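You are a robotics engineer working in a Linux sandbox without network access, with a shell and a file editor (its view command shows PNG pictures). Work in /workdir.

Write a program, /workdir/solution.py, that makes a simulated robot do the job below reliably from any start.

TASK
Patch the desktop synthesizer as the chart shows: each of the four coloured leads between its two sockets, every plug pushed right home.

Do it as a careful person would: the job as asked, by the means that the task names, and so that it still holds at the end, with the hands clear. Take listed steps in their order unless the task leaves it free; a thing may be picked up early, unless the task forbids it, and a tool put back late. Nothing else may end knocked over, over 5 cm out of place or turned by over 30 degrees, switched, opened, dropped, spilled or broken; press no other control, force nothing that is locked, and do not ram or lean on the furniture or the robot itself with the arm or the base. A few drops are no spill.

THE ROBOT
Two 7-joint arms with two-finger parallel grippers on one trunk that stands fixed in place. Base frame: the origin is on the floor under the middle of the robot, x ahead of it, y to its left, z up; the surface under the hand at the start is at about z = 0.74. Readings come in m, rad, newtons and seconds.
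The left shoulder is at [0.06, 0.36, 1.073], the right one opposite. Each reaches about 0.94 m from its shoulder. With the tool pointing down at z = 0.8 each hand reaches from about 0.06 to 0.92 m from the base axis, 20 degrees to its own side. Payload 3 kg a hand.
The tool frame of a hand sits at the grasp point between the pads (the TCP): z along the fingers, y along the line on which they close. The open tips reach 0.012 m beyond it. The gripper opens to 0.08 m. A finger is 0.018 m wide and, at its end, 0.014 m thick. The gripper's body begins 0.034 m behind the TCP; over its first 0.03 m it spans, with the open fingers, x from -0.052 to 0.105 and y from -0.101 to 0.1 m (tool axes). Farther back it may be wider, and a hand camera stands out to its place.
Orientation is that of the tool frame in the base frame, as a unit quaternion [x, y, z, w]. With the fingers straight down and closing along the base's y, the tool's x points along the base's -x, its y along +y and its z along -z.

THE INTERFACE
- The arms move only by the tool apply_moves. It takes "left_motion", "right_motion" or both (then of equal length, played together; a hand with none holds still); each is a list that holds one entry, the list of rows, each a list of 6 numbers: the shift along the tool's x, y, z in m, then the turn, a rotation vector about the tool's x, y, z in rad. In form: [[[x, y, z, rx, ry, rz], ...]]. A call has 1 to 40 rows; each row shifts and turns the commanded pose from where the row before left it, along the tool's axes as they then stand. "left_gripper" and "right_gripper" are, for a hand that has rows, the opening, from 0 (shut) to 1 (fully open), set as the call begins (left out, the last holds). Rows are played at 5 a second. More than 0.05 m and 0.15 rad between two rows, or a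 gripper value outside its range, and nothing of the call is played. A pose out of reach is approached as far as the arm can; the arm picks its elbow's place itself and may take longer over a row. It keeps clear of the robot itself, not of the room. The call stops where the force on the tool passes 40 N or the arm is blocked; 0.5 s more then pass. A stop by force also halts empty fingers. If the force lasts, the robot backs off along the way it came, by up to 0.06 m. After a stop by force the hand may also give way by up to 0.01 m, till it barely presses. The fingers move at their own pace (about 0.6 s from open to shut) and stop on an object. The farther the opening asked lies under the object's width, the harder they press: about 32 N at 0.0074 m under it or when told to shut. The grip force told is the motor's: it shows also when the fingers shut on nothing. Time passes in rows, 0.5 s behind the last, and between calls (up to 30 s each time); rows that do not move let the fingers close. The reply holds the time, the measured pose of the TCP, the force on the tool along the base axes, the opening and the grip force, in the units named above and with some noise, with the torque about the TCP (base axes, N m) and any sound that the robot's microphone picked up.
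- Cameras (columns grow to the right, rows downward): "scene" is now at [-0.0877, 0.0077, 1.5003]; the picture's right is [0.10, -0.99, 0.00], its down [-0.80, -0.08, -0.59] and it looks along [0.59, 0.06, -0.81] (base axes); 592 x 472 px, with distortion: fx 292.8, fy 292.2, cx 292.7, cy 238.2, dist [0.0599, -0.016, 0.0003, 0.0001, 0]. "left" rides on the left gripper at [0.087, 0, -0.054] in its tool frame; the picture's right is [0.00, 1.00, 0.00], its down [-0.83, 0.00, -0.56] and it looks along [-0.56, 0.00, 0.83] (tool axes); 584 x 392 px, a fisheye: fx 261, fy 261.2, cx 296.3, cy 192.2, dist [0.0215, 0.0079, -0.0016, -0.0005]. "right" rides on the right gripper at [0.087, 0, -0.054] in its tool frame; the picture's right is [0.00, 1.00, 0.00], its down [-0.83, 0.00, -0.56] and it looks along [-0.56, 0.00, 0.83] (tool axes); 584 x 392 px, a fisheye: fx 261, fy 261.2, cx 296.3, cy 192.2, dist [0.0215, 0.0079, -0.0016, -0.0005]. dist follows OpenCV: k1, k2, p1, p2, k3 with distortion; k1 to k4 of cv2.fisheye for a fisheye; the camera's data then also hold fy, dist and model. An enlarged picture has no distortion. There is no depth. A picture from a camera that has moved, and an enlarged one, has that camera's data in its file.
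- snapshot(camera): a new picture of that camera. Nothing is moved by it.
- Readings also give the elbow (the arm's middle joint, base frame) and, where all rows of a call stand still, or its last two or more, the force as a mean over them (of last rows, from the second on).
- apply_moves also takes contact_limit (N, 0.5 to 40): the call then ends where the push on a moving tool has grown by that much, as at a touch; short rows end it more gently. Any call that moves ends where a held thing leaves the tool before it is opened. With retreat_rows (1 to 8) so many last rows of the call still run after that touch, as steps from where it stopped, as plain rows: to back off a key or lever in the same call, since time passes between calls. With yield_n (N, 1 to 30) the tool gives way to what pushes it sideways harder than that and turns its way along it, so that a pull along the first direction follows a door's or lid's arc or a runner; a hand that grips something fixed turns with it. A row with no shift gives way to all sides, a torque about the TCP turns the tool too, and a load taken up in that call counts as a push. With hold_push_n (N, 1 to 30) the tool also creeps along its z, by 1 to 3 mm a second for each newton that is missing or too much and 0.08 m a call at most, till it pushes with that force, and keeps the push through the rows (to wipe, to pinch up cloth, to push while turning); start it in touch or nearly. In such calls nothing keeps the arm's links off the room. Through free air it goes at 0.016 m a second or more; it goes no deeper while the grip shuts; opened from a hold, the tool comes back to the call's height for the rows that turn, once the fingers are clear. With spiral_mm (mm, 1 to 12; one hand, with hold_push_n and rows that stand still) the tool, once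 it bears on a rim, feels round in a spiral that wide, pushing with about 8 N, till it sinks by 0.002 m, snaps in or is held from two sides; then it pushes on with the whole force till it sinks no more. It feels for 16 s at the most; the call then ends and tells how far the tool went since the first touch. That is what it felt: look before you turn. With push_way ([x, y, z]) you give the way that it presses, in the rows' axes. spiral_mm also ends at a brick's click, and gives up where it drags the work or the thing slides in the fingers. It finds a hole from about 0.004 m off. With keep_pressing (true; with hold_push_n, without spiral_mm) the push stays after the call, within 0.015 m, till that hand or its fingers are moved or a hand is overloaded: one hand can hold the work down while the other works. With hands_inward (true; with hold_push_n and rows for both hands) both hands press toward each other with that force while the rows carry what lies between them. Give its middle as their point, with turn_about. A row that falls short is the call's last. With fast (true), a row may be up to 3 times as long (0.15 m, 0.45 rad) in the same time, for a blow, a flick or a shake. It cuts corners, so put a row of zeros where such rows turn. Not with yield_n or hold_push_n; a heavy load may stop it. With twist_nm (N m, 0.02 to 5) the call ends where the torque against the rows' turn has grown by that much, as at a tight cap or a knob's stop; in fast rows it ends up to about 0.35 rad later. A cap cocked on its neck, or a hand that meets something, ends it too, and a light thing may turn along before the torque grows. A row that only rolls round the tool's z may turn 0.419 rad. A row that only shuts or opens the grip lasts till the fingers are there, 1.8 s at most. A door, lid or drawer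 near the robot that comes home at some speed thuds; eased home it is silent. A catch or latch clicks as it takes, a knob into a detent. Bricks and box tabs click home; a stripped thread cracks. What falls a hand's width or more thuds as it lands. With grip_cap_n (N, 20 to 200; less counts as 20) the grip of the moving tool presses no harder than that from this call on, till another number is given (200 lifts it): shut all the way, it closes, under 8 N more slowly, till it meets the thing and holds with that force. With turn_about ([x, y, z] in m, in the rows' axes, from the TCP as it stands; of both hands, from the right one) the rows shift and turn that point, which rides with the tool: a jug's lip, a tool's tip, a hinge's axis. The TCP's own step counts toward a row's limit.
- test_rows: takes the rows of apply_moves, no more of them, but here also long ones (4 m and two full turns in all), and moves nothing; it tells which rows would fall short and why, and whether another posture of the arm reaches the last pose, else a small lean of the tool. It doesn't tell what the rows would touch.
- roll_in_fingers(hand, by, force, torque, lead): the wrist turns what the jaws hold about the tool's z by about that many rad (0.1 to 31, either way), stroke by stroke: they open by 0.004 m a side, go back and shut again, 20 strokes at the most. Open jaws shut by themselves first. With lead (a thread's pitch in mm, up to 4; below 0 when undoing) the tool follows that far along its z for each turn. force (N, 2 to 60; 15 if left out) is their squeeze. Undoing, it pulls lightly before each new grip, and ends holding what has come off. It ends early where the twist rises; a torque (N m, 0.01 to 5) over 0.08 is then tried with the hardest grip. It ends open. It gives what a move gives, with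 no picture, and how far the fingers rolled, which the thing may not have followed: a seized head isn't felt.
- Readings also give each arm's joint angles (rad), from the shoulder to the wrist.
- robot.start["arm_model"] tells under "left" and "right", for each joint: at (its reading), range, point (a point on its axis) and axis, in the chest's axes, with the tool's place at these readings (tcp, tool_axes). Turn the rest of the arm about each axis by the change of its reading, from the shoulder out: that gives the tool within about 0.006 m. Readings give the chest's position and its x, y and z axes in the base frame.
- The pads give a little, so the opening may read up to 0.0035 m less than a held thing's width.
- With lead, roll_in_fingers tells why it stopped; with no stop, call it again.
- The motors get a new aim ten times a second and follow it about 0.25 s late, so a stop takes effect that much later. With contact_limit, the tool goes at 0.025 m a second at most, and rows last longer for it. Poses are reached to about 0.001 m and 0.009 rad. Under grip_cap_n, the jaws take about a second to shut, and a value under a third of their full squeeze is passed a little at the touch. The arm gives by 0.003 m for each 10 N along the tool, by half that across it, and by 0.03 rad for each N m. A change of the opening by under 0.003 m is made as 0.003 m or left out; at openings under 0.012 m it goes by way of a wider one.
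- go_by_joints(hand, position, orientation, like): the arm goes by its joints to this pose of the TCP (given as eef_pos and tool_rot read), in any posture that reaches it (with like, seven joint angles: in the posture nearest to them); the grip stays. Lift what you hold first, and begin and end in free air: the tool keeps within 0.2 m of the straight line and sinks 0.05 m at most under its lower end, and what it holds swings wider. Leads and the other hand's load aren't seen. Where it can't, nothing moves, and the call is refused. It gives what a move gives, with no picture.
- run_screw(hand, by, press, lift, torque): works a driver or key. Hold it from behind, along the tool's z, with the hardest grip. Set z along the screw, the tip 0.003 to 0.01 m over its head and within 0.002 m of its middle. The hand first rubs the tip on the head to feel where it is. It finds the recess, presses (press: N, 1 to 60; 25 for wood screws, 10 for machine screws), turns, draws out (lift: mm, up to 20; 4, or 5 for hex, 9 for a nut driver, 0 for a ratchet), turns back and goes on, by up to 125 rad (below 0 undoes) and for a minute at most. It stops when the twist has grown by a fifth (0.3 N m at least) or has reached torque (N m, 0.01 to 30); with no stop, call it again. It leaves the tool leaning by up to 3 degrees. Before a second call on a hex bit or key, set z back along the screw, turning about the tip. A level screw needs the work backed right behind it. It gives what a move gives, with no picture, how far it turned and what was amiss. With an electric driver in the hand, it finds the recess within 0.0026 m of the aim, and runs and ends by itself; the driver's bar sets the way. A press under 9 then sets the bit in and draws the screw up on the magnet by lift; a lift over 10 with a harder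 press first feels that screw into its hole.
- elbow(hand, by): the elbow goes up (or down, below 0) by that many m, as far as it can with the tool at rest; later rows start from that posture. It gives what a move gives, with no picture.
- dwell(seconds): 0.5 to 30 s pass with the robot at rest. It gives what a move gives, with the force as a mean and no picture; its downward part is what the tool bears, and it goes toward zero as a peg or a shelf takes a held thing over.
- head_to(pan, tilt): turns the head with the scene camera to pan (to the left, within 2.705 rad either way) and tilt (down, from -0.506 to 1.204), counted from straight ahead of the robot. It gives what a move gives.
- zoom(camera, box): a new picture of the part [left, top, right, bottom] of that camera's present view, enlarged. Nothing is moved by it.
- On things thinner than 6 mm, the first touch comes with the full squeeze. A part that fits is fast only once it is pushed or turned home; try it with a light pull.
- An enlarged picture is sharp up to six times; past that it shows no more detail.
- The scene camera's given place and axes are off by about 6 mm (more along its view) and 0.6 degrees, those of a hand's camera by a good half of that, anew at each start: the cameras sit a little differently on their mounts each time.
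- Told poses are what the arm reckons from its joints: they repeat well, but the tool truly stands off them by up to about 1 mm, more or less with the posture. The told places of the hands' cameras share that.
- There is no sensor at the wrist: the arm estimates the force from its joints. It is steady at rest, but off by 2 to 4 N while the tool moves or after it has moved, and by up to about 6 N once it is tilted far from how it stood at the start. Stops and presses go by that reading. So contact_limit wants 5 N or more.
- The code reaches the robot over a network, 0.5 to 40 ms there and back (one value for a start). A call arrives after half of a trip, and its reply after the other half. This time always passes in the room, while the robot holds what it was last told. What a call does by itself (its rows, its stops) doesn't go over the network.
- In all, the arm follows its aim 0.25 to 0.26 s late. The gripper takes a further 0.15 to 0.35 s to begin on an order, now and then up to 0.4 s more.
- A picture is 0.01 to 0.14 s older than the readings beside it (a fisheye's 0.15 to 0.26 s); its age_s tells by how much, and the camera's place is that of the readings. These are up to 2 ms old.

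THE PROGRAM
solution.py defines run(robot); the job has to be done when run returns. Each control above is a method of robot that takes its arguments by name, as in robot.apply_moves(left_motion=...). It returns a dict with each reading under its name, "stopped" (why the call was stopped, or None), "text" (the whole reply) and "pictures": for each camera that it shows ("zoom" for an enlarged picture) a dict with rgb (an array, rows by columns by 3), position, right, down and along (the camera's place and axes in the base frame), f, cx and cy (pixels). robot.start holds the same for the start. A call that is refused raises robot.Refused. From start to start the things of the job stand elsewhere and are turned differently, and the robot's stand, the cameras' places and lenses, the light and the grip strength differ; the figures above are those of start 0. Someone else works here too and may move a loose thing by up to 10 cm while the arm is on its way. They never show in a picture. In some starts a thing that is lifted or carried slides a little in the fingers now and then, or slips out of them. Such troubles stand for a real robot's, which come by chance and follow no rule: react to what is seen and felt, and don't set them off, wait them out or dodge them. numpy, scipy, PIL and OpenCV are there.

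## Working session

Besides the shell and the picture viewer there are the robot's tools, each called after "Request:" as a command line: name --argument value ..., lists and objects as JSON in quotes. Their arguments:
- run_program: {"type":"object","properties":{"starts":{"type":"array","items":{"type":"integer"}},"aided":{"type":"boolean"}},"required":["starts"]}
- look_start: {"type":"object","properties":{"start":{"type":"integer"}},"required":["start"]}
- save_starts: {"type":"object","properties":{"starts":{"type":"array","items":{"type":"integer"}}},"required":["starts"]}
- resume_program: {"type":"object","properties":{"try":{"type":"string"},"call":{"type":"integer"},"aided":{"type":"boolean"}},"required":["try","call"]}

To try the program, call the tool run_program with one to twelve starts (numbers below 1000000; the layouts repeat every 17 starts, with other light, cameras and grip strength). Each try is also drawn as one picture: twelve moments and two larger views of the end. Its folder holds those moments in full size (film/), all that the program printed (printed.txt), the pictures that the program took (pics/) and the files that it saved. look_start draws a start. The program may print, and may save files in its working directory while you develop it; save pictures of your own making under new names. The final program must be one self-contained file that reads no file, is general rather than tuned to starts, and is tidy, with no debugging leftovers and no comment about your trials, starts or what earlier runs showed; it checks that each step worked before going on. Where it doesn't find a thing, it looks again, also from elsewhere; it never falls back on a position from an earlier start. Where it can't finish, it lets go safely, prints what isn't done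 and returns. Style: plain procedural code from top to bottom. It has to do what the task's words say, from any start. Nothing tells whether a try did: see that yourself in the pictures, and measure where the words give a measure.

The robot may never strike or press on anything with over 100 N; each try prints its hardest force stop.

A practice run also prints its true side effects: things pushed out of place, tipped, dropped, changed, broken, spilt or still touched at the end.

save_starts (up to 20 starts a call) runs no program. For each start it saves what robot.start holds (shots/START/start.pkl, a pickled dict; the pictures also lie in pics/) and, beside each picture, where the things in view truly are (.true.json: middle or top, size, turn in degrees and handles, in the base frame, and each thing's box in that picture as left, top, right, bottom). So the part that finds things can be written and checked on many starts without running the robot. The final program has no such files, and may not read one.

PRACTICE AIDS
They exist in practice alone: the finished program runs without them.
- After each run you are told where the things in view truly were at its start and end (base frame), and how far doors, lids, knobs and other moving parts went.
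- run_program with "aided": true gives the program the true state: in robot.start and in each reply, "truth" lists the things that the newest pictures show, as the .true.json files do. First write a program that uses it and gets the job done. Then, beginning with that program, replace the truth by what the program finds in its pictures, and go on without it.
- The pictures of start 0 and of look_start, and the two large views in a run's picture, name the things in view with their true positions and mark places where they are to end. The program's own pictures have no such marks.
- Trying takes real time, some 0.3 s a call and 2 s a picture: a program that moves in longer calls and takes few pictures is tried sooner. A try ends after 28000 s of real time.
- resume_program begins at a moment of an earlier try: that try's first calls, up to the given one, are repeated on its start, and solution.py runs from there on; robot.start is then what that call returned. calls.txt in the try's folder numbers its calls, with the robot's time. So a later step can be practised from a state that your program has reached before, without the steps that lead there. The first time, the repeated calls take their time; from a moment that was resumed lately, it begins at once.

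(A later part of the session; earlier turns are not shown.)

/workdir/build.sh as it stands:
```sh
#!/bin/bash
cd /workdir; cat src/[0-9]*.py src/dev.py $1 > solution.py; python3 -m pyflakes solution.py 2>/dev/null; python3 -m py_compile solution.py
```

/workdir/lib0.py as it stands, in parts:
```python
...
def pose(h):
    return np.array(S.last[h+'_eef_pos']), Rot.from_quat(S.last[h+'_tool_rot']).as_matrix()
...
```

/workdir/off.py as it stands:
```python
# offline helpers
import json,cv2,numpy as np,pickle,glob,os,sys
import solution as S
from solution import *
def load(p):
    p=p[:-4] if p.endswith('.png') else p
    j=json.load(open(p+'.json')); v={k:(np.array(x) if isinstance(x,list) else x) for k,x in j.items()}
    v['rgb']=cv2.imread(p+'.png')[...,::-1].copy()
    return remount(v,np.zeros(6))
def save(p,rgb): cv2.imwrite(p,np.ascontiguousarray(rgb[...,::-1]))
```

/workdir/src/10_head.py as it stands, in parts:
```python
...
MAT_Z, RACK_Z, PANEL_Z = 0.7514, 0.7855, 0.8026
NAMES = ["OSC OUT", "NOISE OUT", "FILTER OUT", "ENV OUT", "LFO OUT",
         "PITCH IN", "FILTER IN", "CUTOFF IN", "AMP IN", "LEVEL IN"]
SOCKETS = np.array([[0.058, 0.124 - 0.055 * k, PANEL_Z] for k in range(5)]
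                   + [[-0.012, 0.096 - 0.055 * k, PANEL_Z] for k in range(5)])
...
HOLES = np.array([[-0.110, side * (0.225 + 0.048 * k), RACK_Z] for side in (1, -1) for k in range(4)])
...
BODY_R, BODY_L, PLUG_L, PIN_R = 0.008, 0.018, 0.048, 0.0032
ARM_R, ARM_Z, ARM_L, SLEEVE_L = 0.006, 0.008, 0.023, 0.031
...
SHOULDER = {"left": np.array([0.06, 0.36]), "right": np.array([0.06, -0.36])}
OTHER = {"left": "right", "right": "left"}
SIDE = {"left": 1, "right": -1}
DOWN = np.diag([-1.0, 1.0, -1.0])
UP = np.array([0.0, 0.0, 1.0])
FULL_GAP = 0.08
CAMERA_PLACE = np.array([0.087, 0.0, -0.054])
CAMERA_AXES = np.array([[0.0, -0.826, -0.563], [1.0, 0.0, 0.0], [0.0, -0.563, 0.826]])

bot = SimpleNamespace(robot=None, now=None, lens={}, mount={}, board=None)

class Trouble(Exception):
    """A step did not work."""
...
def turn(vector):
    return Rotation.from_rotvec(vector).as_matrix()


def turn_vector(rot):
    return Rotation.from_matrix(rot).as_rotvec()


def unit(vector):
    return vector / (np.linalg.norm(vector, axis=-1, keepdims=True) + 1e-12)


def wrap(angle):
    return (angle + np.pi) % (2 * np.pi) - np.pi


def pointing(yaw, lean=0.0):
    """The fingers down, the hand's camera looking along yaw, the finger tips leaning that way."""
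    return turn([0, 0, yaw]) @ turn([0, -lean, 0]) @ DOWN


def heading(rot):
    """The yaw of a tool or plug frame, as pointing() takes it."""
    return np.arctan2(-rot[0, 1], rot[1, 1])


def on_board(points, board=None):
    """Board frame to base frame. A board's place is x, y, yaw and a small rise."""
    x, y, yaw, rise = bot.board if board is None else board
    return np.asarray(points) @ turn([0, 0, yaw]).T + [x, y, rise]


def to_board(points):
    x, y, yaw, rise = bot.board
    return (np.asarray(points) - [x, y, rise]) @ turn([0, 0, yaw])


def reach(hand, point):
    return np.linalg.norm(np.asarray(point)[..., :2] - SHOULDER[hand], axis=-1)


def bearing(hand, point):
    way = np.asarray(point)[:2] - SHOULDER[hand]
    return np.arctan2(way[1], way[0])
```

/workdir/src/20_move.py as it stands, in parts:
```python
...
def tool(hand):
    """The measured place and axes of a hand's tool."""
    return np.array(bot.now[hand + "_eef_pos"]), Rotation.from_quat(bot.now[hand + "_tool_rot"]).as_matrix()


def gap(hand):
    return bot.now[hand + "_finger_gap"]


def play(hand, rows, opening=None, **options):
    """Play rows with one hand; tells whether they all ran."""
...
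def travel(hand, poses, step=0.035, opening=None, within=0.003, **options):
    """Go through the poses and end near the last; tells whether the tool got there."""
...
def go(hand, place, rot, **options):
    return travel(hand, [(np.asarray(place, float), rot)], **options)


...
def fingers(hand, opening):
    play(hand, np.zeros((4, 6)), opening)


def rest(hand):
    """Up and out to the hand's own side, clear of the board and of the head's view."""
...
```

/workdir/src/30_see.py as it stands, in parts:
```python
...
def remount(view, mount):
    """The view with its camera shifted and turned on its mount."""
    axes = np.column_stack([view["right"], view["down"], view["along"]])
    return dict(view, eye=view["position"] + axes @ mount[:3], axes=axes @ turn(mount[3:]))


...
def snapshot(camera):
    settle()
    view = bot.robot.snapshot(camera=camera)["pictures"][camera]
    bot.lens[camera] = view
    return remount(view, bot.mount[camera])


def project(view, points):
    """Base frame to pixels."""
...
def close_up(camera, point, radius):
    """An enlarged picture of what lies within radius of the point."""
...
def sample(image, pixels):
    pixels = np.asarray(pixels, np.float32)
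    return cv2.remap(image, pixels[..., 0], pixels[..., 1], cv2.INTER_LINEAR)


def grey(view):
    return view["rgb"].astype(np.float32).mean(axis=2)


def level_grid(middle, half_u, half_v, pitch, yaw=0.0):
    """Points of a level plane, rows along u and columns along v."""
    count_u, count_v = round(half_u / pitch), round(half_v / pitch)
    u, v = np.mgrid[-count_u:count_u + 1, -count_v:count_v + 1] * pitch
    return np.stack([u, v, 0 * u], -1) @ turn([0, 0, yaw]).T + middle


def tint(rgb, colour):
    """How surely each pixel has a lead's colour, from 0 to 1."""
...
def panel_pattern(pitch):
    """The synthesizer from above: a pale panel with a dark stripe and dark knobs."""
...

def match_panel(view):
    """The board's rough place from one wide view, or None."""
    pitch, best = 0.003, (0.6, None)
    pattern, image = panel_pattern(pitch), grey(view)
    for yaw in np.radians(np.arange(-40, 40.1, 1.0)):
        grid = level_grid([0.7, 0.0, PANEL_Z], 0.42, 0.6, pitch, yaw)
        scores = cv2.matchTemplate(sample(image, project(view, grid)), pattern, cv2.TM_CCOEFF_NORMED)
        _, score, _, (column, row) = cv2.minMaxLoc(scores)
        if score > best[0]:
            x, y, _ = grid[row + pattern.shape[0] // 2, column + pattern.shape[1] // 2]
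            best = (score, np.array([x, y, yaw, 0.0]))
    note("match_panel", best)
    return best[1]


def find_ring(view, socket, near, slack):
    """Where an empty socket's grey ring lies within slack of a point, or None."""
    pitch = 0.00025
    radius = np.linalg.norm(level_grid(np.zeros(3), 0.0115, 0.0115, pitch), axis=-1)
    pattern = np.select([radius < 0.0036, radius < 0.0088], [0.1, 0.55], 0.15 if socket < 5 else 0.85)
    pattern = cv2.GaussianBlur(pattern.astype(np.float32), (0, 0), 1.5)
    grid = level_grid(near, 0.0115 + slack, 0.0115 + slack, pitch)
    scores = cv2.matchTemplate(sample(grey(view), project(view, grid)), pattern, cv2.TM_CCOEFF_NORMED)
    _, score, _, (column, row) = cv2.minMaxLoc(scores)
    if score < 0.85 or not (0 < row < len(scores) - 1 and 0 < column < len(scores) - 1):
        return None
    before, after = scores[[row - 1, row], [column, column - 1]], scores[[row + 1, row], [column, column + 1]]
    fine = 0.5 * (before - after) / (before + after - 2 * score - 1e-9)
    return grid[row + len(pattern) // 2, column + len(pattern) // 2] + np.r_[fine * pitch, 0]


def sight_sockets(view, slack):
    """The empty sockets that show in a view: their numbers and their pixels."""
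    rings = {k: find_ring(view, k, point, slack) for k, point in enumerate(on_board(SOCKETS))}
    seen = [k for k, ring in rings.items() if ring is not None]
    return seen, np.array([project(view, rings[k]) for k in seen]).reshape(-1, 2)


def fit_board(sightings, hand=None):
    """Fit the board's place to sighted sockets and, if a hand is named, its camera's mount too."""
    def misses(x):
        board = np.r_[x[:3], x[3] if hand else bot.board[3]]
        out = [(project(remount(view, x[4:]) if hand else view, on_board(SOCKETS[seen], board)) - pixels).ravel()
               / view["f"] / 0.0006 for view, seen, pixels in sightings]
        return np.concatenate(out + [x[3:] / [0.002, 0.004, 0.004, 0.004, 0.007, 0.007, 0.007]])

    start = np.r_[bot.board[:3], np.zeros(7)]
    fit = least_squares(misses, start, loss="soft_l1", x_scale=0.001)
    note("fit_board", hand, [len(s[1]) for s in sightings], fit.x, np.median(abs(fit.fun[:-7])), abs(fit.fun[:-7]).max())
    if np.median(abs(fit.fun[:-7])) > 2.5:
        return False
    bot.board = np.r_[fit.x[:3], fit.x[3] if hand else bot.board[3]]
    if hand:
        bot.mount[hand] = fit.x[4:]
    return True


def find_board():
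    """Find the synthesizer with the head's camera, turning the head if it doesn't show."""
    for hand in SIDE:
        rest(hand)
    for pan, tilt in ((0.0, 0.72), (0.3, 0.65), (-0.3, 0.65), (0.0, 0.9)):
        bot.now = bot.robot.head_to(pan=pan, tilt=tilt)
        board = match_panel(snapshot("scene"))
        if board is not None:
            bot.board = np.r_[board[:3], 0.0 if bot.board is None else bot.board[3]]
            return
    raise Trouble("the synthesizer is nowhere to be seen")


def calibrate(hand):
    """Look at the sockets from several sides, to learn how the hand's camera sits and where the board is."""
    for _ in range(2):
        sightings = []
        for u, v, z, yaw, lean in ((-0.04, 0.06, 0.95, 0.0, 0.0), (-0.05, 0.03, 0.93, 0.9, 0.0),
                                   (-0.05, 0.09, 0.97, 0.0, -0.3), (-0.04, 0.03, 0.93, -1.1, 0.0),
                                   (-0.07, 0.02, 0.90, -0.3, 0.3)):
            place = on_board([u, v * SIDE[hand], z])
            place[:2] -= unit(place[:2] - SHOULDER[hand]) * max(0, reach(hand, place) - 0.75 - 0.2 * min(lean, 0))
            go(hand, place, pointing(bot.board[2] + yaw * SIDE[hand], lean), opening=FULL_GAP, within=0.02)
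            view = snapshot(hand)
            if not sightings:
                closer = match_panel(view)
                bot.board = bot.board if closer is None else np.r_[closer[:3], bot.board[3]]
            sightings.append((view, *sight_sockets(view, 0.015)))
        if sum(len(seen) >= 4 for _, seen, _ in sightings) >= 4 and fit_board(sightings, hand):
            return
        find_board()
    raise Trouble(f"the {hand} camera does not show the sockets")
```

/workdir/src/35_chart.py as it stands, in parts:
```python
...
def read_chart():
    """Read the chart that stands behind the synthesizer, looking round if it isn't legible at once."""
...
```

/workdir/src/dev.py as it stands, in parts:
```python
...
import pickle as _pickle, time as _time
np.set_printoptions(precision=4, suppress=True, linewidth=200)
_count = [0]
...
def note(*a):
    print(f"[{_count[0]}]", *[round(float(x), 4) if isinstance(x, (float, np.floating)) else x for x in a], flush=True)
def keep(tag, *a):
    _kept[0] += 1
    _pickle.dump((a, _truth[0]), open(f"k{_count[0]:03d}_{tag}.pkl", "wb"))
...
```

View /workdir/m.png

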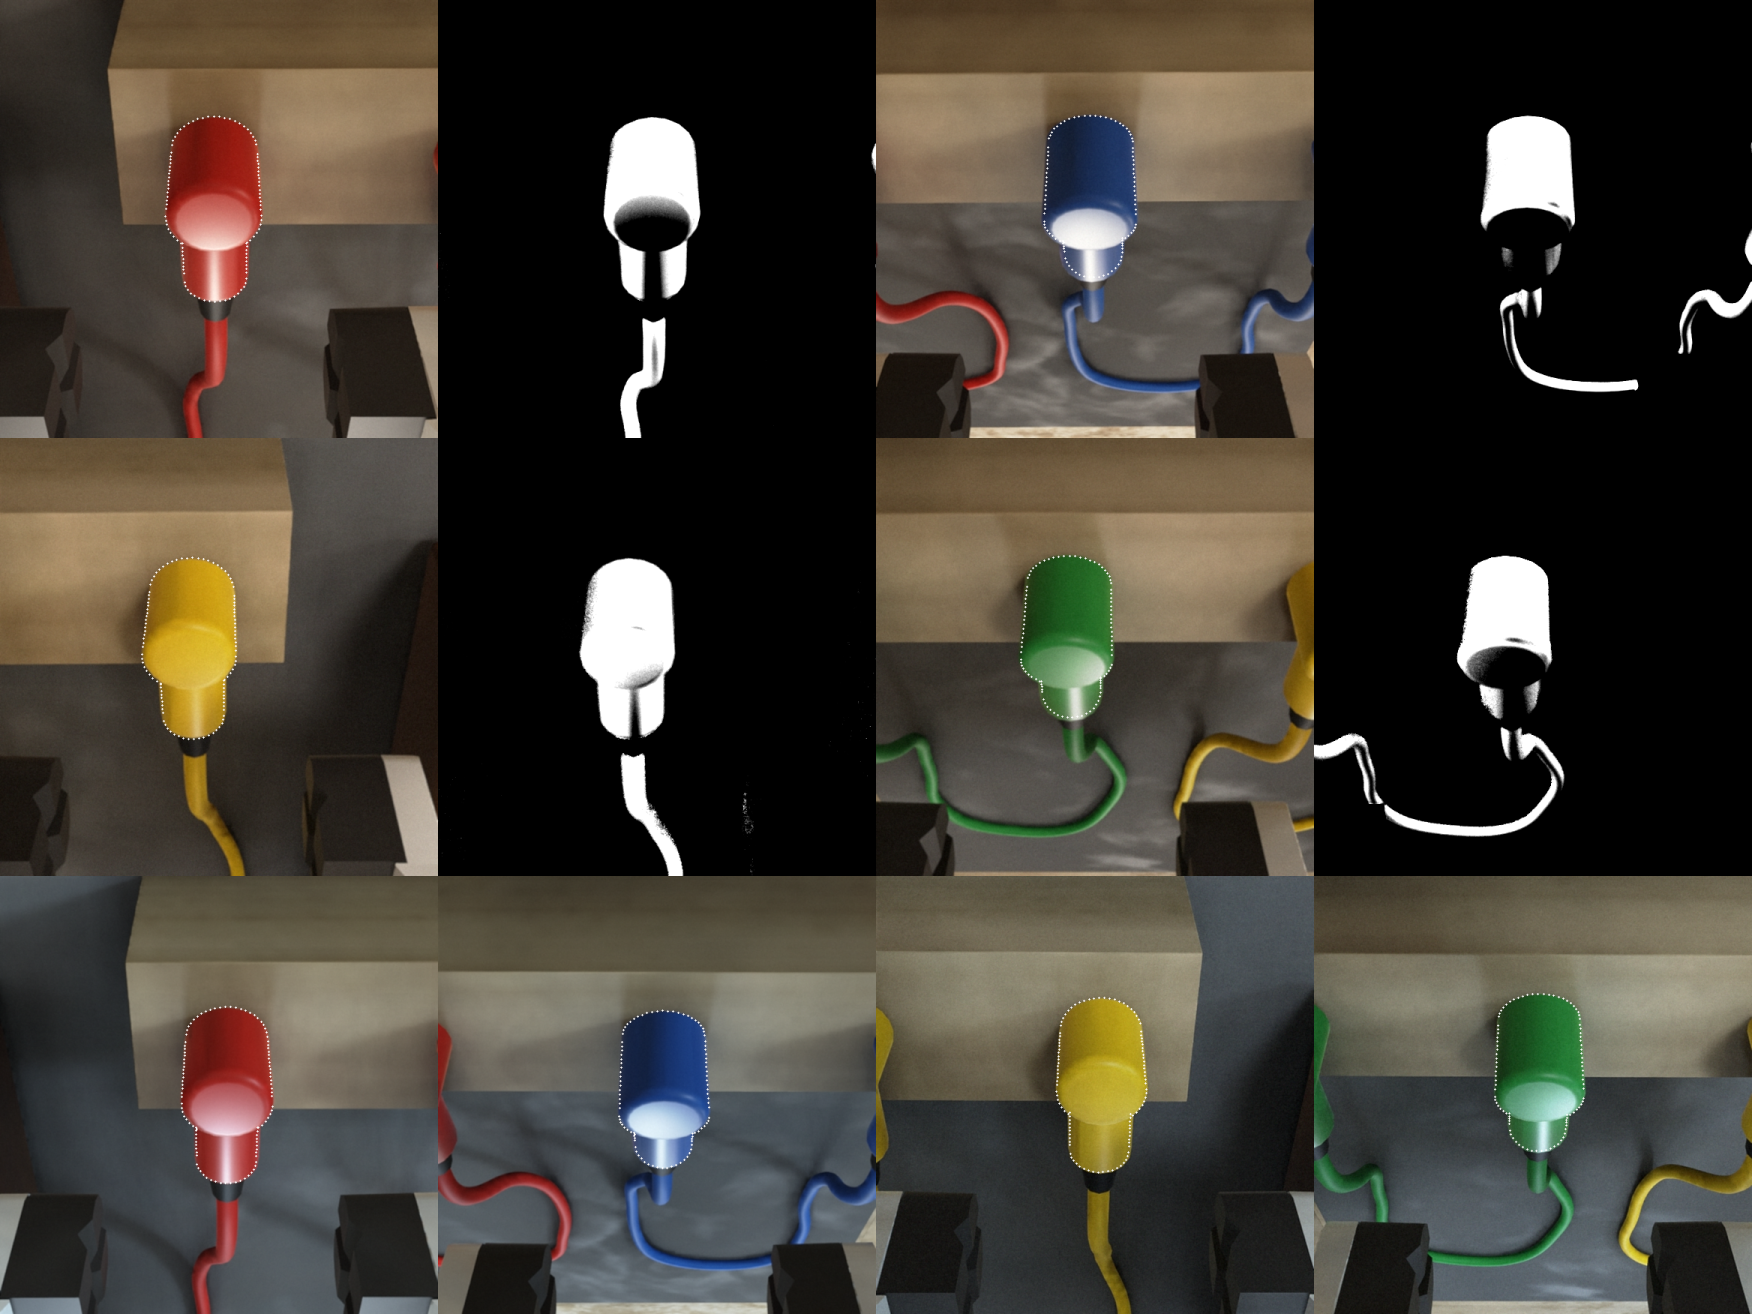

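```bash
cd /workdir; cat > src/40_plug.py <<'E'
# ---------------------------------------------------------------- finding a plug

def plug_outline(place, rot, eye):
    """Points on the coloured outline of a plug as seen from the eye, and the way out from them (plug frame)."""
    eye = (eye - place) @ rot
    parts = [(np.zeros(3), UP, BODY_L, BODY_R), (ARM_Z * UP, np.array([-1.0, 0, 0]), ARM_L, ARM_R)]
    points, outwards = [], []
    for (base, axis, length, radius), other in zip(parts, parts[::-1]):
        along = (eye - base) @ axis
        toward = eye - base - along * axis
        grazing = np.arccos(min(radius / np.linalg.norm(toward), 1.0))
        round_about = lambda angles: (np.outer(np.cos(angles), unit(toward))
                                      + np.outer(np.sin(angles), np.cross(axis, unit(toward))))
        depths = np.arange(0.0015, length - 0.001, 0.001)
        outward = [np.repeat(round_about([grazing, -grazing]), len(depths), axis=0)]
        edge = [base + np.outer(np.tile(depths, 2), axis) + radius * outward[0]]
        for end, cap, cap_shows in ((base, -axis, along < 0), (base + length * axis, axis, along > length)):
            angles = np.arange(-np.pi, np.pi, 0.001 / radius)
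            normals = round_about(angles[(abs(angles) < grazing) != cap_shows])
            rim = end - BEVEL * cap + (radius - BEVEL) * normals
            out = unit(np.cross(np.cross(axis, normals), rim - eye))
            outward.append(out * np.sign((out * (normals + cap)).sum(axis=1, keepdims=True)))
            edge.append(rim + BEVEL * outward[-1])
        edge, outward = np.vstack(edge), np.vstack(outward)
        sight = (edge + 0.0005 * outward)[:, None] + unit(edge - eye)[:, None] * np.arange(-0.03, 0.03, 0.0005)[:, None]
        depth = (sight - other[0]) @ other[1]
        aside = np.linalg.norm(sight - other[0] - depth[..., None] * other[1], axis=-1)
        free = ~((depth > 0) & (depth < other[2]) & (aside < other[3])).any(axis=1)
        points.append(edge[free])
        outwards.append(outward[free])
    return np.vstack(points), np.vstack(outwards)


def edge_misses(view, mask, place, rot, span):
    """A plug's outline, and how far out from each of its points the colour ends (nan where it doesn't)."""
    points, outward = plug_outline(place, rot, view["eye"])
    steps = np.linspace(-span, span, 41)
    lines = project(view, (points[:, None] + outward[:, None] * steps[:, None]) @ rot.T + place)
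    drops = ndimage.gaussian_filter1d(-np.gradient(sample(mask, lines), axis=1), 1.5, axis=1).clip(0)
    peak = np.argmax(drops * (1 - 0.5 * (steps / span) ** 2), axis=1)
    drops *= abs(np.arange(41) - peak[:, None]) <= 8
    return points, outward, np.where(drops.sum(axis=1) > 0.35, drops @ steps / (drops.sum(axis=1) + 1e-9), np.nan)


def fit_plug(views, colour, place, rot, freedom, slack=0.005):
    """Draw a plug's outline onto the edges of its colour.

    freedom holds how far the plug may be shifted along and turned about its own axes.
    Gives its place, its axes and the share of the outline that lies on an edge.
    """
    masks = [cv2.GaussianBlur(tint(view["rgb"], colour), (0, 0), 1.0) for view in views]
    moved, stiffness = np.zeros(6), 1 / np.square(freedom)
    for span in (slack, slack, slack, slack / 2, 0.002, 0.002, 0.0015, 0.0015):
        found = [edge_misses(view, mask, place, rot, span) for view, mask in zip(views, masks)]
        points, outward, misses = (np.concatenate(part) for part in zip(*found))
        slopes, seen = np.hstack([outward, np.cross(points, outward)]), np.isfinite(misses)
        misses, step = np.nan_to_num(misses), np.zeros(6)
        for _ in range(6):
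            weights = seen / 0.001 ** 2 / (1 + ((misses - slopes @ step) / (span / 4)) ** 2)
            step = np.linalg.solve(slopes.T * weights @ slopes + np.diag(stiffness),
                                   slopes.T * weights @ misses - stiffness * moved)
        place, rot, moved = place + rot @ step[:3], rot @ turn(step[3:]), moved + step
    return place, rot, np.mean(seen & (abs(misses - slopes @ step) < 0.0007))


E
sed -i 's/^BODY_R, BODY_L, PLUG_L, PIN_R = .*/BODY_R, BODY_L, BEVEL, PLUG_L, PIN_R = 0.008, 0.018, 0.0012, 0.048, 0.0032/' src/10_head.py; ./build.sh
cat > t.py <<'E'
from off import *
import time
cats={}
for f in sorted(glob.glob('runs/015_start*/k*plug.pkl')):
    (view,colour,p,r),truth=pickle.load(open(f,'rb'))
    st=pickle.load(open(os.path.dirname(f)+'/state.pkl','rb'))
    c=min([np.array(t['centre']) for t in truth if t['name']==colour+' angled plug'],key=lambda c:np.linalg.norm(c[:2]-p[:2]))
    top=c+[-0.0115,0,0]; top[2]=0.8035
    t=time.time()
    p,r,sh=fit_plug([view],colour,top+[0.002,0.002,0],DOWN,np.array([.005,.005,1e-5,1e-4,1e-4,.5]))
    t=time.time()-t
    pts,out,mis=edge_misses(view,cv2.GaussianBlur(tint(view['rgb'],colour),(0,0),1),p,r,0.0015)
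    arm=np.hypot(pts[:,0],pts[:,1])>0.0082
    C=dict(side=~arm&(abs(out[:,1])>0.9),bot=~arm&(out[:,2]>0.4)&(abs(out[:,1])<.6),armside=arm&(abs(out[:,1])>0.9),armend=arm&(abs(out[:,1])<0.6))
    print(f[9:],colour,(p-top)*1e3,round(heading(r),3),round(sh,2),{k:round(1e3*np.nanmedian(mis[m]),2) for k,m in C.items()},round(t,2))
E
python3 t.py 2>&1 | sed 's/np.float64//g'
```

```text
/workdir/t.py:15: RuntimeWarning: All-NaN slice encountered
  print(f[9:],colour,(p-top)*1e3,round(heading(r),3),round(sh,2),{k:round(1e3*np.nanmedian(mis[m]),2) for k,m in C.items()},round(t,2))
start0/k028_plug.pkl red [-1.2877 -1.1927 -0.0001] 0.012 0.95 {'side': (-0.26), 'bot': (-0.03), 'armside': (0.02), 'armend': (-0.36)} 0.03
start0/k031_plug.pkl blue [-0.6298 -1.3454 -0.0001] -0.001 0.58 {'side': (-0.47), 'bot': (0.07), 'armside': (-0.12), 'armend': (nan)} 0.03
start0/k050_plug.pkl yellow [-0.8295  0.7786  0.    ] 0.01 0.98 {'side': (-0.11), 'bot': (0.14), 'armside': (0.2), 'armend': (0.08)} 0.04
start0/k053_plug.pkl green [-1.8492  0.7773 -0.0001] 0.012 0.69 {'side': (-0.46), 'bot': (0.04), 'armside': (-0.26), 'armend': (-0.15)} 0.03
start1/k047_plug.pkl red [-2.5665  0.4704 -0.0001] -0.006 0.96 {'side': (-0.22), 'bot': (-0.05), 'armside': (0.06), 'armend': (-0.31)} 0.04
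start1/k050_plug.pkl blue [-2.6564  0.4109 -0.0001] -0.015 0.54 {'side': (-0.46), 'bot': (0.1), 'armside': (0.04), 'armend': (nan)} 0.03
start1/k069_plug.pkl yellow [-0.2391  1.1569  0.    ] -0.005 0.99 {'side': (-0.09), 'bot': (0.1), 'armside': (0.14), 'armend': (0.04)} 0.03
start1/k072_plug.pkl green [-0.6319  1.3614 -0.0001] -0.0 0.73 {'side': (-0.39), 'bot': (0.02), 'armside': (-0.34), 'armend': (-0.27)} 0.03
start3/k028_plug.pkl red [-0.7326 -0.2521 -0.0001] -0.004 0.91 {'side': (-0.28), 'bot': (-0.03), 'armside': (-0.06), 'armend': (-0.52)} 0.04
start3/k031_plug.pkl blue [-1.03   -0.3428 -0.0002] 0.008 0.89 {'side': (-0.37), 'bot': (0.0), 'armside': (-0.25), 'armend': (-0.34)} 0.03
start3/k050_plug.pkl yellow [-0.0382  0.4772 -0.0001] 0.0 0.98 {'side': (-0.13), 'bot': (0.01), 'armside': (0.01), 'armend': (-0.08)} 0.03
start3/k053_plug.pkl green [-0.1298  0.624  -0.0001] -0.002 0.92 {'side': (-0.19), 'bot': (0.05), 'armside': (-0.18), 'armend': (0.07)} 0.03
```

```bash
cd /workdir; python3 - <<'E'
s=open('/workdir/src/30_see.py').read()
a=s.index('def match_panel'); b=s.index('def find_ring')
s=s[:a]+'''def match_panel(view, near, slack, swing):
    """The board's rough place within slack and swing of a guess, from one wide view; None if it doesn't show."""
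    pitch, best = 0.003, (0.6, None)
    pattern, image = panel_pattern(pitch), grey(view)
    for yaw in near[2] + np.arange(-swing, swing, 0.0175):
        grid = level_grid([near[0], near[1], PANEL_Z], 0.114 + slack, 0.18 + slack, pitch, yaw)
        scores = cv2.matchTemplate(sample(image, project(view, grid)), pattern, cv2.TM_CCOEFF_NORMED)
        _, score, _, (column, row) = cv2.minMaxLoc(scores)
        if score > best[0]:
            x, y, _ = grid[row + pattern.shape[0] // 2, column + pattern.shape[1] // 2]
            best = (score, np.array([x, y, yaw, near[3]]))
    note("match_panel", *best)
    return best[1]


'''+s[b:]
s=s.replace('''        board = match_panel(snapshot("scene"))
        if board is not None:
            bot.board = np.r_[board[:3], 0.0 if bot.board is None else bot.board[3]]
''','''        board = match_panel(snapshot("scene"), [0.7, 0.0, 0.0, bot.board[3]], 0.33, 0.7)
        if board is not None:
            bot.board = board
''')
s=s.replace('''                closer = match_panel(view)
                bot.board = bot.board if closer is None else np.r_[closer[:3], bot.board[3]]
''','''                closer = match_panel(view, bot.board, 0.05, 0.1)
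                bot.board = bot.board if closer is None else closer
''')
a=s.index('def fit_board'); b=s.index('def find_board')
s=s[:a]+'''def fit_board(sightings, hand=None):
    """Fit the board's place to sighted sockets and, if a hand is named, its camera's mount too."""
    def misses(x):
        out = [(project(remount(view, x[4:]) if hand else view, on_board(SOCKETS[seen], bot.board + x[:4])) - pixels)
               .ravel() / view["f"] / 0.0006 for view, seen, pixels in sightings]
        return np.concatenate(out + [x / freedom])

    freedom = np.array([1, 1, 1, 0.002, 0.004, 0.004, 0.008, 0.007, 0.007, 0.007] if hand else [1, 1, 0.004, 1e-5])
    fit = least_squares(misses, np.zeros(len(freedom)), loss="soft_l1", x_scale=0.001)
    error = np.median(abs(fit.fun[:-len(freedom)]))
    note("fit_board", hand, [len(s[1]) for s in sightings], fit.x * 1000, error)
    if error > (2.5 if hand else 6):
        return False
    bot.board = bot.board + fit.x[:4]
    bot.rise[hand] = bot.board[3]
    if hand:
        bot.mount[hand] = fit.x[4:]
    return True


'''+s[b:]
s=s.replace("    bot.rise[hand] = bot.board[3]\n    if hand:\n        bot.mount[hand] = fit.x[4:]\n","    if hand:\n        bot.mount[hand], bot.rise[hand] = fit.x[4:], bot.board[3]\n")
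s=s.replace('''    for _ in range(2):
        sightings = []
''','''    for _ in range(2):
        sightings, bot.board[3] = [], 0.0
''')
open('/workdir/src/30_see.py','w').write(s)
s=open('/workdir/src/10_head.py').read()
s=s.replace("mount={}, board=None)","mount={}, rise={}, board=np.zeros(4))")
s=s.replace('''def bearing(hand''','''def stretch(hand, place, rot):
    """How far the wrist is from the shoulder."""
    return np.linalg.norm(place - 0.19 * rot[:, 2] - np.r_[SHOULDER[hand], 1.073])


def bearing(hand''')
s=s.replace("FULL_GAP = 0.08\n","FULL_GAP, FULL_STRETCH = 0.08, 0.796\n")
open('/workdir/src/10_head.py','w').write(s)
E
cat > src/50_patch.py <<'E'
# ---------------------------------------------------------------- moving one plug

CARRY_Z = 0.882
GRIP_DEPTH, PAD_MIDDLE = 0.006, 0.0065


def use(hand):
    """Make room for a hand, and take the heights as its own camera measured them."""
    rest(OTHER[hand])
    bot.board[3] = bot.rise[hand]


def grip_place(top, plug_rot, rot):
    """Where the tool must be to hold a plug by its head."""
    return top + GRIP_DEPTH * plug_rot[:, 2] - PAD_MIDDLE * rot[:, 2]


def plan_move(top, plug_yaw, goal):
    """The hand, its lean and its yaws at the plug and at the goal that reach both most easily; None if none does."""
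    plans = []
    for hand in SIDE:
        for lean in np.radians([0, 5, 10, 15, 20]):
            ends = []
            for point, wanted, swing in ((top, plug_yaw, 30), (goal + BODY_L * UP, bot.board[2], 60)):
                ends.append([(abs(off), wanted + off) for off in np.radians(np.arange(-swing, swing + 1, 5))
                             if stretch(hand, point, pointing(wanted + off, lean)) < FULL_STRETCH
                             and abs(wrap(wanted + off - bearing(hand, point))) < 2.0])
            if all(ends):
                (off_plug, yaw_plug), (off_goal, yaw_goal) = min(ends[0]), min(ends[1])
                cost = lean + off_plug + 0.3 * off_goal + 2 * reach(hand, top)
                plans.append((cost, hand, lean, yaw_plug, yaw_goal))
    return min(plans)[1:] if plans else None


def standing_plug(views, colour, foot, slack=0.003):
    """A plug that stands with its body on the foot point: its top and its yaw, or None."""
    top = foot + BODY_L * UP
    yaws = np.radians(np.arange(-180, 180, 10))
    along_arm = np.array([[-out, side, ARM_Z] for out in (0.013, 0.016, 0.019) for side in (-0.004, 0, 0.004)])
    shares = sum(sample(tint(view["rgb"], colour), project(view, [top + along_arm @ pointing(yaw).T for yaw in yaws]))
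                 .mean(axis=1) for view in views)
    freedom = np.array([slack, slack, 1e-5, 1e-3, 1e-3, 0.5])
    peaks = [k for k in np.argsort(-shares) if shares[k] >= max(shares[k - 1], shares[(k + 1) % len(yaws)])]
    fits = [fit_plug(views, colour, top, pointing(yaws[k]), freedom) for k in peaks[:4]]
    top, rot, share = max(fits, key=lambda fit: fit[2])
    note("standing", colour, (top - foot) * 1000, heading(rot), share)
    return (top, heading(rot)) if share > 0.45 else None


def approach(hand, place, rot, opening=None):
    """Go over everything on the board to a pose."""
    here, here_rot = tool(hand)
    over = lambda point: np.r_[point[:2], max(point[2], 0.865)]
    if not travel(hand, [(over(here), here_rot), (over(place), rot), (place, rot)], opening=opening):
        raise Trouble(f"the {hand} hand did not get where it was sent")


def look_at_hole(hand, colour, hole, yaw=None):
    use(hand)
    foot = on_board(hole)
    yaw = bot.board[2] if yaw is None else yaw
    place = foot + 0.06 * UP
    place[:2] -= unit(place[:2] - SHOULDER[hand]) * max(0, reach(hand, place) - 0.78)
    approach(hand, place, pointing(yaw), opening=0.05)
    view = close_up(hand, foot + 0.01 * UP, 0.04)
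    keep("hole", view, colour, foot)
    return standing_plug([view], colour, foot)


def take(hand, top, yaw, lean):
    """Close the fingers on a standing plug's head. Gives the plug's place and axes in the tool's frame."""
    rot = pointing(yaw, lean)
    place = grip_place(top, DOWN, rot)
    approach(hand, place + 0.025 * UP, rot, opening=0.034)
    if not go(hand, place, rot, step=0.008, within=0.0008, contact_limit=10):
        raise Trouble("something is in the way of the fingers")
    fingers(hand, 0.0)
    if not 0.012 < gap(hand) < 0.0175:
        raise Trouble("the fingers missed the plug")
    place, rot = tool(hand)
    return (top - place) @ rot * [1, 0, 1], rot.T @ pointing(yaw)


def holding(hand, held):
    """The held plug's top and axes in the base frame."""
    place, rot = tool(hand)
    return place + rot @ held[0], rot @ held[1]


def tool_for(held, top, plug_rot):
    """The tool's pose that brings the held plug to this top and these axes."""
    rot = plug_rot @ held[1].T
    return top - rot @ held[0], rot


def check_grip(hand, colour, held):
    """Look how the plug sits in the fingers now."""
    if not 0.012 < gap(hand) < 0.0175:
        raise Trouble("the plug slipped out of the fingers")
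    top, plug_rot = holding(hand, held)
    view = close_up(hand, top + 0.025 * plug_rot[:, 2], 0.04)
    keep("grip", view, colour, top, plug_rot, tool(hand))
    seen, seen_rot, share = fit_plug([view], colour, top, plug_rot, np.array([0.001, 0.0005, 0.0003, 0.01, 0.02, 0.2]))
    note("grip", (seen - top) @ plug_rot * 1000, turn_vector(plug_rot.T @ seen_rot), share)
    return held


def carry(hand, colour, held, socket, yaw):
    """Lift the plug and bring it over a socket, by way of the strip between the two rows."""
    top, plug_rot = holding(hand, held)
    lifted = np.r_[top[:2], CARRY_Z]
    travel(hand, [tool_for(held, lifted, plug_rot)], step=0.015)
    held = check_grip(hand, colour, held)
    goal = SOCKETS[socket]
    corner = [max(goal[0], 0.0), np.clip(to_board(top)[1], -0.2, 0.2), CARRY_Z]
    way = [tool_for(held, on_board(point), pointing(yaw)) for point in (corner, np.r_[goal[:2], CARRY_Z])]
    if not travel(hand, way, step=0.02):
        raise Trouble("the lead does not reach")
    return check_grip(hand, colour, held)


def push_down(hand, force, rows=10, **options):
    _, rot = tool(hand)
    play(hand, np.zeros((rows, 6)), hold_push_n=force, push_way=(-UP @ rot).tolist(), **options)
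    return "snap" in bot.now["text"] or "click" in bot.now["text"]


def withdraw(hand, opening):
    """Let go and rise straight up."""
    _, rot = tool(hand)
    play(hand, [np.r_[0.006 * UP @ rot, 0, 0, 0]] + [np.zeros(6)] * 4, opening)
    play(hand, [np.r_[0.015 * UP @ rot, 0, 0, 0]] * 3)


def plug_in(hand, colour, held, socket, yaw):
    view = snapshot(hand)
    seen, pixels = sight_sockets(view, 0.008)
    keep("socket", view, bot.board, socket)
    if not seen or not fit_board([(view, seen, pixels)]):
        raise Trouble("the sockets are not where they were")
    mouth = on_board(SOCKETS[socket])
    at_depth = lambda depth: tool_for(held, mouth + (PLUG_L - depth) * UP, pointing(yaw))
    go(hand, *at_depth(-0.004), step=0.012, within=0.0006)
    keep("mouth", close_up(hand, mouth + 0.02 * UP, 0.04), holding(hand, held), mouth)
    entered = go(hand, *at_depth(0.007), step=0.002, within=0.003, contact_limit=7)
    note("entered", entered, (holding(hand, held)[0] - mouth) * 1000, bot.now[hand + "_ft_force"])
    if not entered:
        push_down(hand, 12, spiral_mm=5)
        note("spiral", (holding(hand, held)[0] - mouth) * 1000, bot.now["text"][-300:])
    for _ in range(2):
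        snapped = push_down(hand, 30)
        note("pushed", snapped, (holding(hand, held)[0] - mouth) * 1000, bot.now[hand + "_ft_force"])
        if snapped:
            break
    withdraw(hand, 0.034)
    view = close_up(hand, mouth + 0.01 * UP, 0.04)
    keep("seated", view, colour, mouth)
    standing_plug([view], colour, mouth)


def patch_one(colour, hole, socket):
    hand = "left" if hole[1] > 0 else "right"
    plug = look_at_hole(hand, colour, hole)
    if plug is None:
        raise Trouble("no plug")
    plan = plan_move(*plug, on_board(SOCKETS[socket]))
    note("plan", colour, NAMES[socket], plan)
    if plan is None:
        raise Trouble("no plan")
    if plan[0] != hand:
        plug = look_at_hole(plan[0], colour, hole, bearing(plan[0], plug[0]))
    hand, lean, yaw_plug, yaw_goal = plan
    held = take(hand, plug[0], yaw_plug, lean)
    held = carry(hand, colour, held, socket, yaw_goal)
    plug_in(hand, colour, held, socket, yaw_goal)


E
cat > src/90_run.py <<'E'
def run(robot):
    bot.robot, bot.now = robot, robot.start
    bot.lens = dict(robot.start["pictures"])
    bot.mount = {camera: np.zeros(6) for camera in bot.lens}
    find_board()
    patch = read_chart()
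    for hand in SIDE:
        calibrate(hand)
        rest(hand)
    bot.now = bot.robot.head_to(pan=0.0, tilt=0.72)
    for colour, hole, end in (("red", 1, 0), ("yellow", 5, 0), ("blue", 3, 0), ("green", 7, 0),
                              ("green", 6, 1), ("blue", 2, 1), ("yellow", 4, 1), ("red", 0, 1)):
        try:
            patch_one(colour, HOLES[hole], patch[colour][end])
        except Trouble as trouble:
            note("TROUBLE", trouble)
            for hand in SIDE:
                fingers(hand, 0.04)
        for hand in SIDE:
            rest(hand)
        keep("top", close_up("scene", on_board([0, 0, PANEL_Z]), 0.4))


E
python3 - <<'E'
s=open('/workdir/src/dev.py').read()
s=s.replace('''    print(f"[{_count[0]}]", *[round(float(x), 4) if isinstance(x, (float, np.floating)) else x for x in a], flush=True)''','''    f = lambda x: round(float(x), 3) if isinstance(x, (float, np.floating)) else tuple(map(f, x)) if isinstance(x, tuple) else x
    print(f"[{_count[0]}]", *map(f, a), flush=True, file=open("log.txt", "a"))''').replace("precision=4","precision=3")
open('/workdir/src/dev.py','w').write(s)
E
./build.sh
```

```text
(no output)
```

Request:
run_program --starts '[0]' --aided true

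```text
start 0: the program ran to its end; ended at 354 s after 262 calls; force stops 1, the hardest at 40 N; side effects: none; picture: runs/016_start0/film.png
truly, at the start (base frame, m): red angled lead middle [0.734, 0.341, 0.766]; red angled plug middle [0.623, 0.365, 0.779], turned -90.0 degrees; red angled plug middle [0.624, 0.317, 0.779], turned -90.0 degrees; blue angled lead middle [0.734, 0.438, 0.766]; blue angled plug middle [0.623, 0.461, 0.779], turned -90.0 degrees; blue angled plug middle [0.623, 0.413, 0.779], turned -90.0 degrees; yellow angled lead middle [0.737, -0.157, 0.766]; yellow angled plug middle [0.626, -0.133, 0.779], turned -90.0 degrees; yellow angled plug middle [0.626, -0.181, 0.779], turned -90.0 degrees; green angled lead middle [0.738, -0.253, 0.766]; green angled plug middle [0.627, -0.229, 0.779], turned -90.0 degrees; green angled plug middle [0.627, -0.277, 0.779], turned -90.0 degrees; desktop synthesizer middle [0.723, 0.092, 0.782], turned -90.0 degrees; patching board middle [0.713, 0.092, 0.762], turned -90.0 degrees
truly, at the end (base frame, m): red angled lead middle [0.79, 0.231, 0.821]; red angled plug middle [0.793, 0.219, 0.797], turned -80.0 degrees; red angled plug middle [0.723, 0.132, 0.797], turned -96.0 degrees; blue angled lead middle [0.781, 0.137, 0.82]; blue angled plug middle [0.793, 0.108, 0.815], turned -81.0 degrees; blue angled plug middle [0.724, 0.024, 0.797], turned -88.0 degrees; yellow angled lead middle [0.814, 0.004, 0.825]; yellow angled plug middle [0.723, 0.079, 0.797], turned -87.0 degrees; yellow angled plug middle [0.793, 0.053, 0.807], turned -83.0 degrees; green angled lead middle [0.763, 0.065, 0.811]; green angled plug middle [0.722, 0.194, 0.807], turned -64.0 degrees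; green angled plug middle [0.794, -0.005, 0.797], turned -97.0 degrees
```

```bash
cd /workdir/runs/016_start0; cut -c1-260 log.txt
```

```text
[5] match_panel 0.912 [0.725 0.096 0.017 0.   ]
[13] match_panel 0.893 [0.722 0.087 0.005 0.   ]
[25] fit_board left [10, 10, 8, 10, 10] [ 1.059  3.528  0.098  0.2    3.117  2.572  1.602  2.447 -0.911  0.224] 0.408
[29] match_panel 0.905 [0.723 0.088 0.01  0.   ]
[41] fit_board right [10, 10, 8, 10, 8] [-0.594  5.077 -5.385  0.843  5.382  0.734 -0.351  5.313  0.113  0.514] 0.514
[46] standing red [-0.506 -1.766 18.   ] 0.004 0.963
[46] plan red OSC OUT ('left', 0.0, 0.004, 0.005)
[52] grip [-0.123 -0.845  0.015] [ 0.004  0.001 -0.021] 0.784
[55] grip [-0.267 -0.873  0.009] [ 0.004  0.    -0.015] 0.753
[57] fit_board None [9] [ 0.389 -2.248  0.808 -0.002] 0.539
[63] entered True [-0.496  0.686 40.902] [2.1, 0.1, -0.3]
[64] pushed True [ 0.807  1.186 17.106] [-6.3, 2.0, 20.8]
[68] standing red [ 0.394  0.408 18.   ] 0.127 0.991
[74] standing yellow [-1.755  2.601 18.   ] 0.005 0.972
[74] plan yellow ENV OUT ('right', 0.262, 0.005, 0.006)
[80] grip [0.213 0.459 0.122] [-0.001  0.    -0.   ] 0.388
[83] grip [0.592 0.626 0.174] [-0.002 -0.     0.009] 0.412
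[85] fit_board None [9] [-0.602  2.468 -0.1   -0.   ] 0.492
[90] entered True [-0.165 -0.261 40.409] [0.6, 1.6, 1.0]
[91] pushed False [ 0.746 -0.462 25.731] [-11.3, -8.8, 30.5]
[92] pushed False [ 0.746 -0.359 25.631] [-9.7, -6.4, 29.7]
[96] standing yellow [ 3.863  0.459 18.   ] -0.237 0.427
[102] standing blue [ 0.102 -2.097 18.   ] -0.002 0.778
[102] plan blue FILTER OUT ('left', 0.0, -0.002, 0.005)
[108] grip [-0.256  0.055  0.032] [ 0.    -0.    -0.066] 0.546
[111] grip [-0.27  -0.119 -0.016] [-0.    -0.002 -0.   ] 0.418
[113] fit_board None [8] [ 1.099 -2.322  0.534 -0.   ] 0.373
[117] entered True [ 0.088  0.008 41.199] [1.3, 2.5, 2.0]
[118] pushed False [ 1.491  0.307 35.592] [-10.9, 8.1, 29.2]
[119] pushed False [ 1.591  0.207 35.49 ] [-7.7, 7.4, 29.9]
[123] standing blue [ 1.931  0.17  18.   ] -0.21 0.327
[129] standing green [-2.304  2.217 18.   ] 0.028 0.75
[129] plan green LFO OUT ('right', 0.087, 0.028, 0.006)
[135] grip [0.211 0.189 0.053] [-0.001  0.001 -0.   ] 0.3
[138] grip [0.619 0.031 0.089] [-0.001 -0.     0.118] 0.344
[140] fit_board None [8] [-0.695  2.028 -0.783 -0.004] 0.864
[144] entered False [ 0.177  0.038 47.202] [2.3, -0.3, 0.3]
[145] spiral [-0.411 -0.664 29.915] e first touch: [-0.0009, -0.0004, -0.0078]
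chest position: [0.0, 0.0001, 1.0729]
chest axes: [[1.0, 0.0, 0.0], [0.0, 1.0, 0.0], [0.0, 0.0, 1.0]]
head pan, tilt: [0.0, 0.719]
stopped in row 10 (right hand): it sank and bears again, or is held from two sides; the commanded pose is now the measured one
[146] pushed True [ 1.3   -0.36  14.727] [-5.8, -4.8, 21.6]
[150] standing green [-0.116  0.715 18.   ] -0.118 1.0
[156] standing green [-0.154  1.562 18.   ] 0.57 0.571
[156] plan green PITCH IN ('right', 0.349, 0.57, 0.354)
[162] grip [ 0.83  -0.172  0.177] [-0.003 -0.     0.   ] 0.314
[165] grip [0.687 0.021 0.173] [-0.003 -0.     0.   ] 0.318
[167] fit_board None [5] [ 0.097  0.049  2.536 -0.001] 0.776
[171] entered True [ 0.133 -0.02  41.293] [3.8, 2.3, 0.4]
[172] pushed False [ 1.834  0.079 26.827] [-7.4, -11.0, 29.4]
[173] pushed False [ 2.034  0.18  26.428] [-7.8, -11.2, 29.2]
[177] standing green [ 5.048  2.499 18.   ] 0.493 0.436
[183] standing blue [ 1.95  -2.371 18.   ] -0.725 0.509
[183] plan blue AMP IN ('left', 0.0, -0.725, 0.008)
[189] grip [0.395 0.213 0.1  ] [-0.     0.002 -0.046] 0.625
[192] grip [0.827 0.291 0.095] [-0.001  0.002 -0.   ] 0.365
[194] fit_board None [6] [ 0.595 -1.857 -1.194  0.001] 0.859
[199] entered True [-0.522  0.315 41.198] [2.4, 0.7, 2.1]
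[200] pushed True [ 0.777  0.815 17.599] [-7.8, 6.9, 24.3]
[204] standing blue [-0.187 -0.071 18.   ] 0.027 0.731
[210] standing yellow [-1.305  3.501 18.   ] 0.444 0.955
[210] plan yellow CUTOFF IN ('right', 0.0, 0.444, 0.007)
[216] grip [0.185 0.494 0.13 ] [-0.002  0.01   0.016] 0.812
[219] grip [0.518 0.292 0.148] [-0.001  0.008 -0.016] 0.701
[221] fit_board None [3] [-0.616  1.93  -1.167 -0.001] 0.701
[226] entered True [-0.034 -0.037 41.01 ] [1.3, 1.8, 1.3]
[227] pushed True [ 0.87  -0.236 16.406] [-8.7, -5.7, 22.7]
[231] standing yellow [-0.329  0.312 18.   ] 0.061 0.981
[237] standing red [ 0.888 -2.79  18.   ] -0.509 0.841
[237] plan red FILTER IN ('left', 0.0, -0.509, 0.005)
[243] grip [ 0.309 -0.389  0.044] [-0.     0.002 -0.014] 0.796
[246] grip [ 0.863 -0.55   0.145] [0.001 0.011 0.008] 0.74
[248] fit_board None [2] [ 0.854 -1.893  0.395  0.   ] 0.055
[254] entered True [ 0.242 -0.336 41.1  ] [2.6, -2.5, 1.1]
[255] pushed True [ 1.145  0.863 16.898] [-4.7, 4.5, 20.4]
[259] standing red [ 0.171  0.033 18.   ] -0.102 0.972
[262] real time 618.074
```

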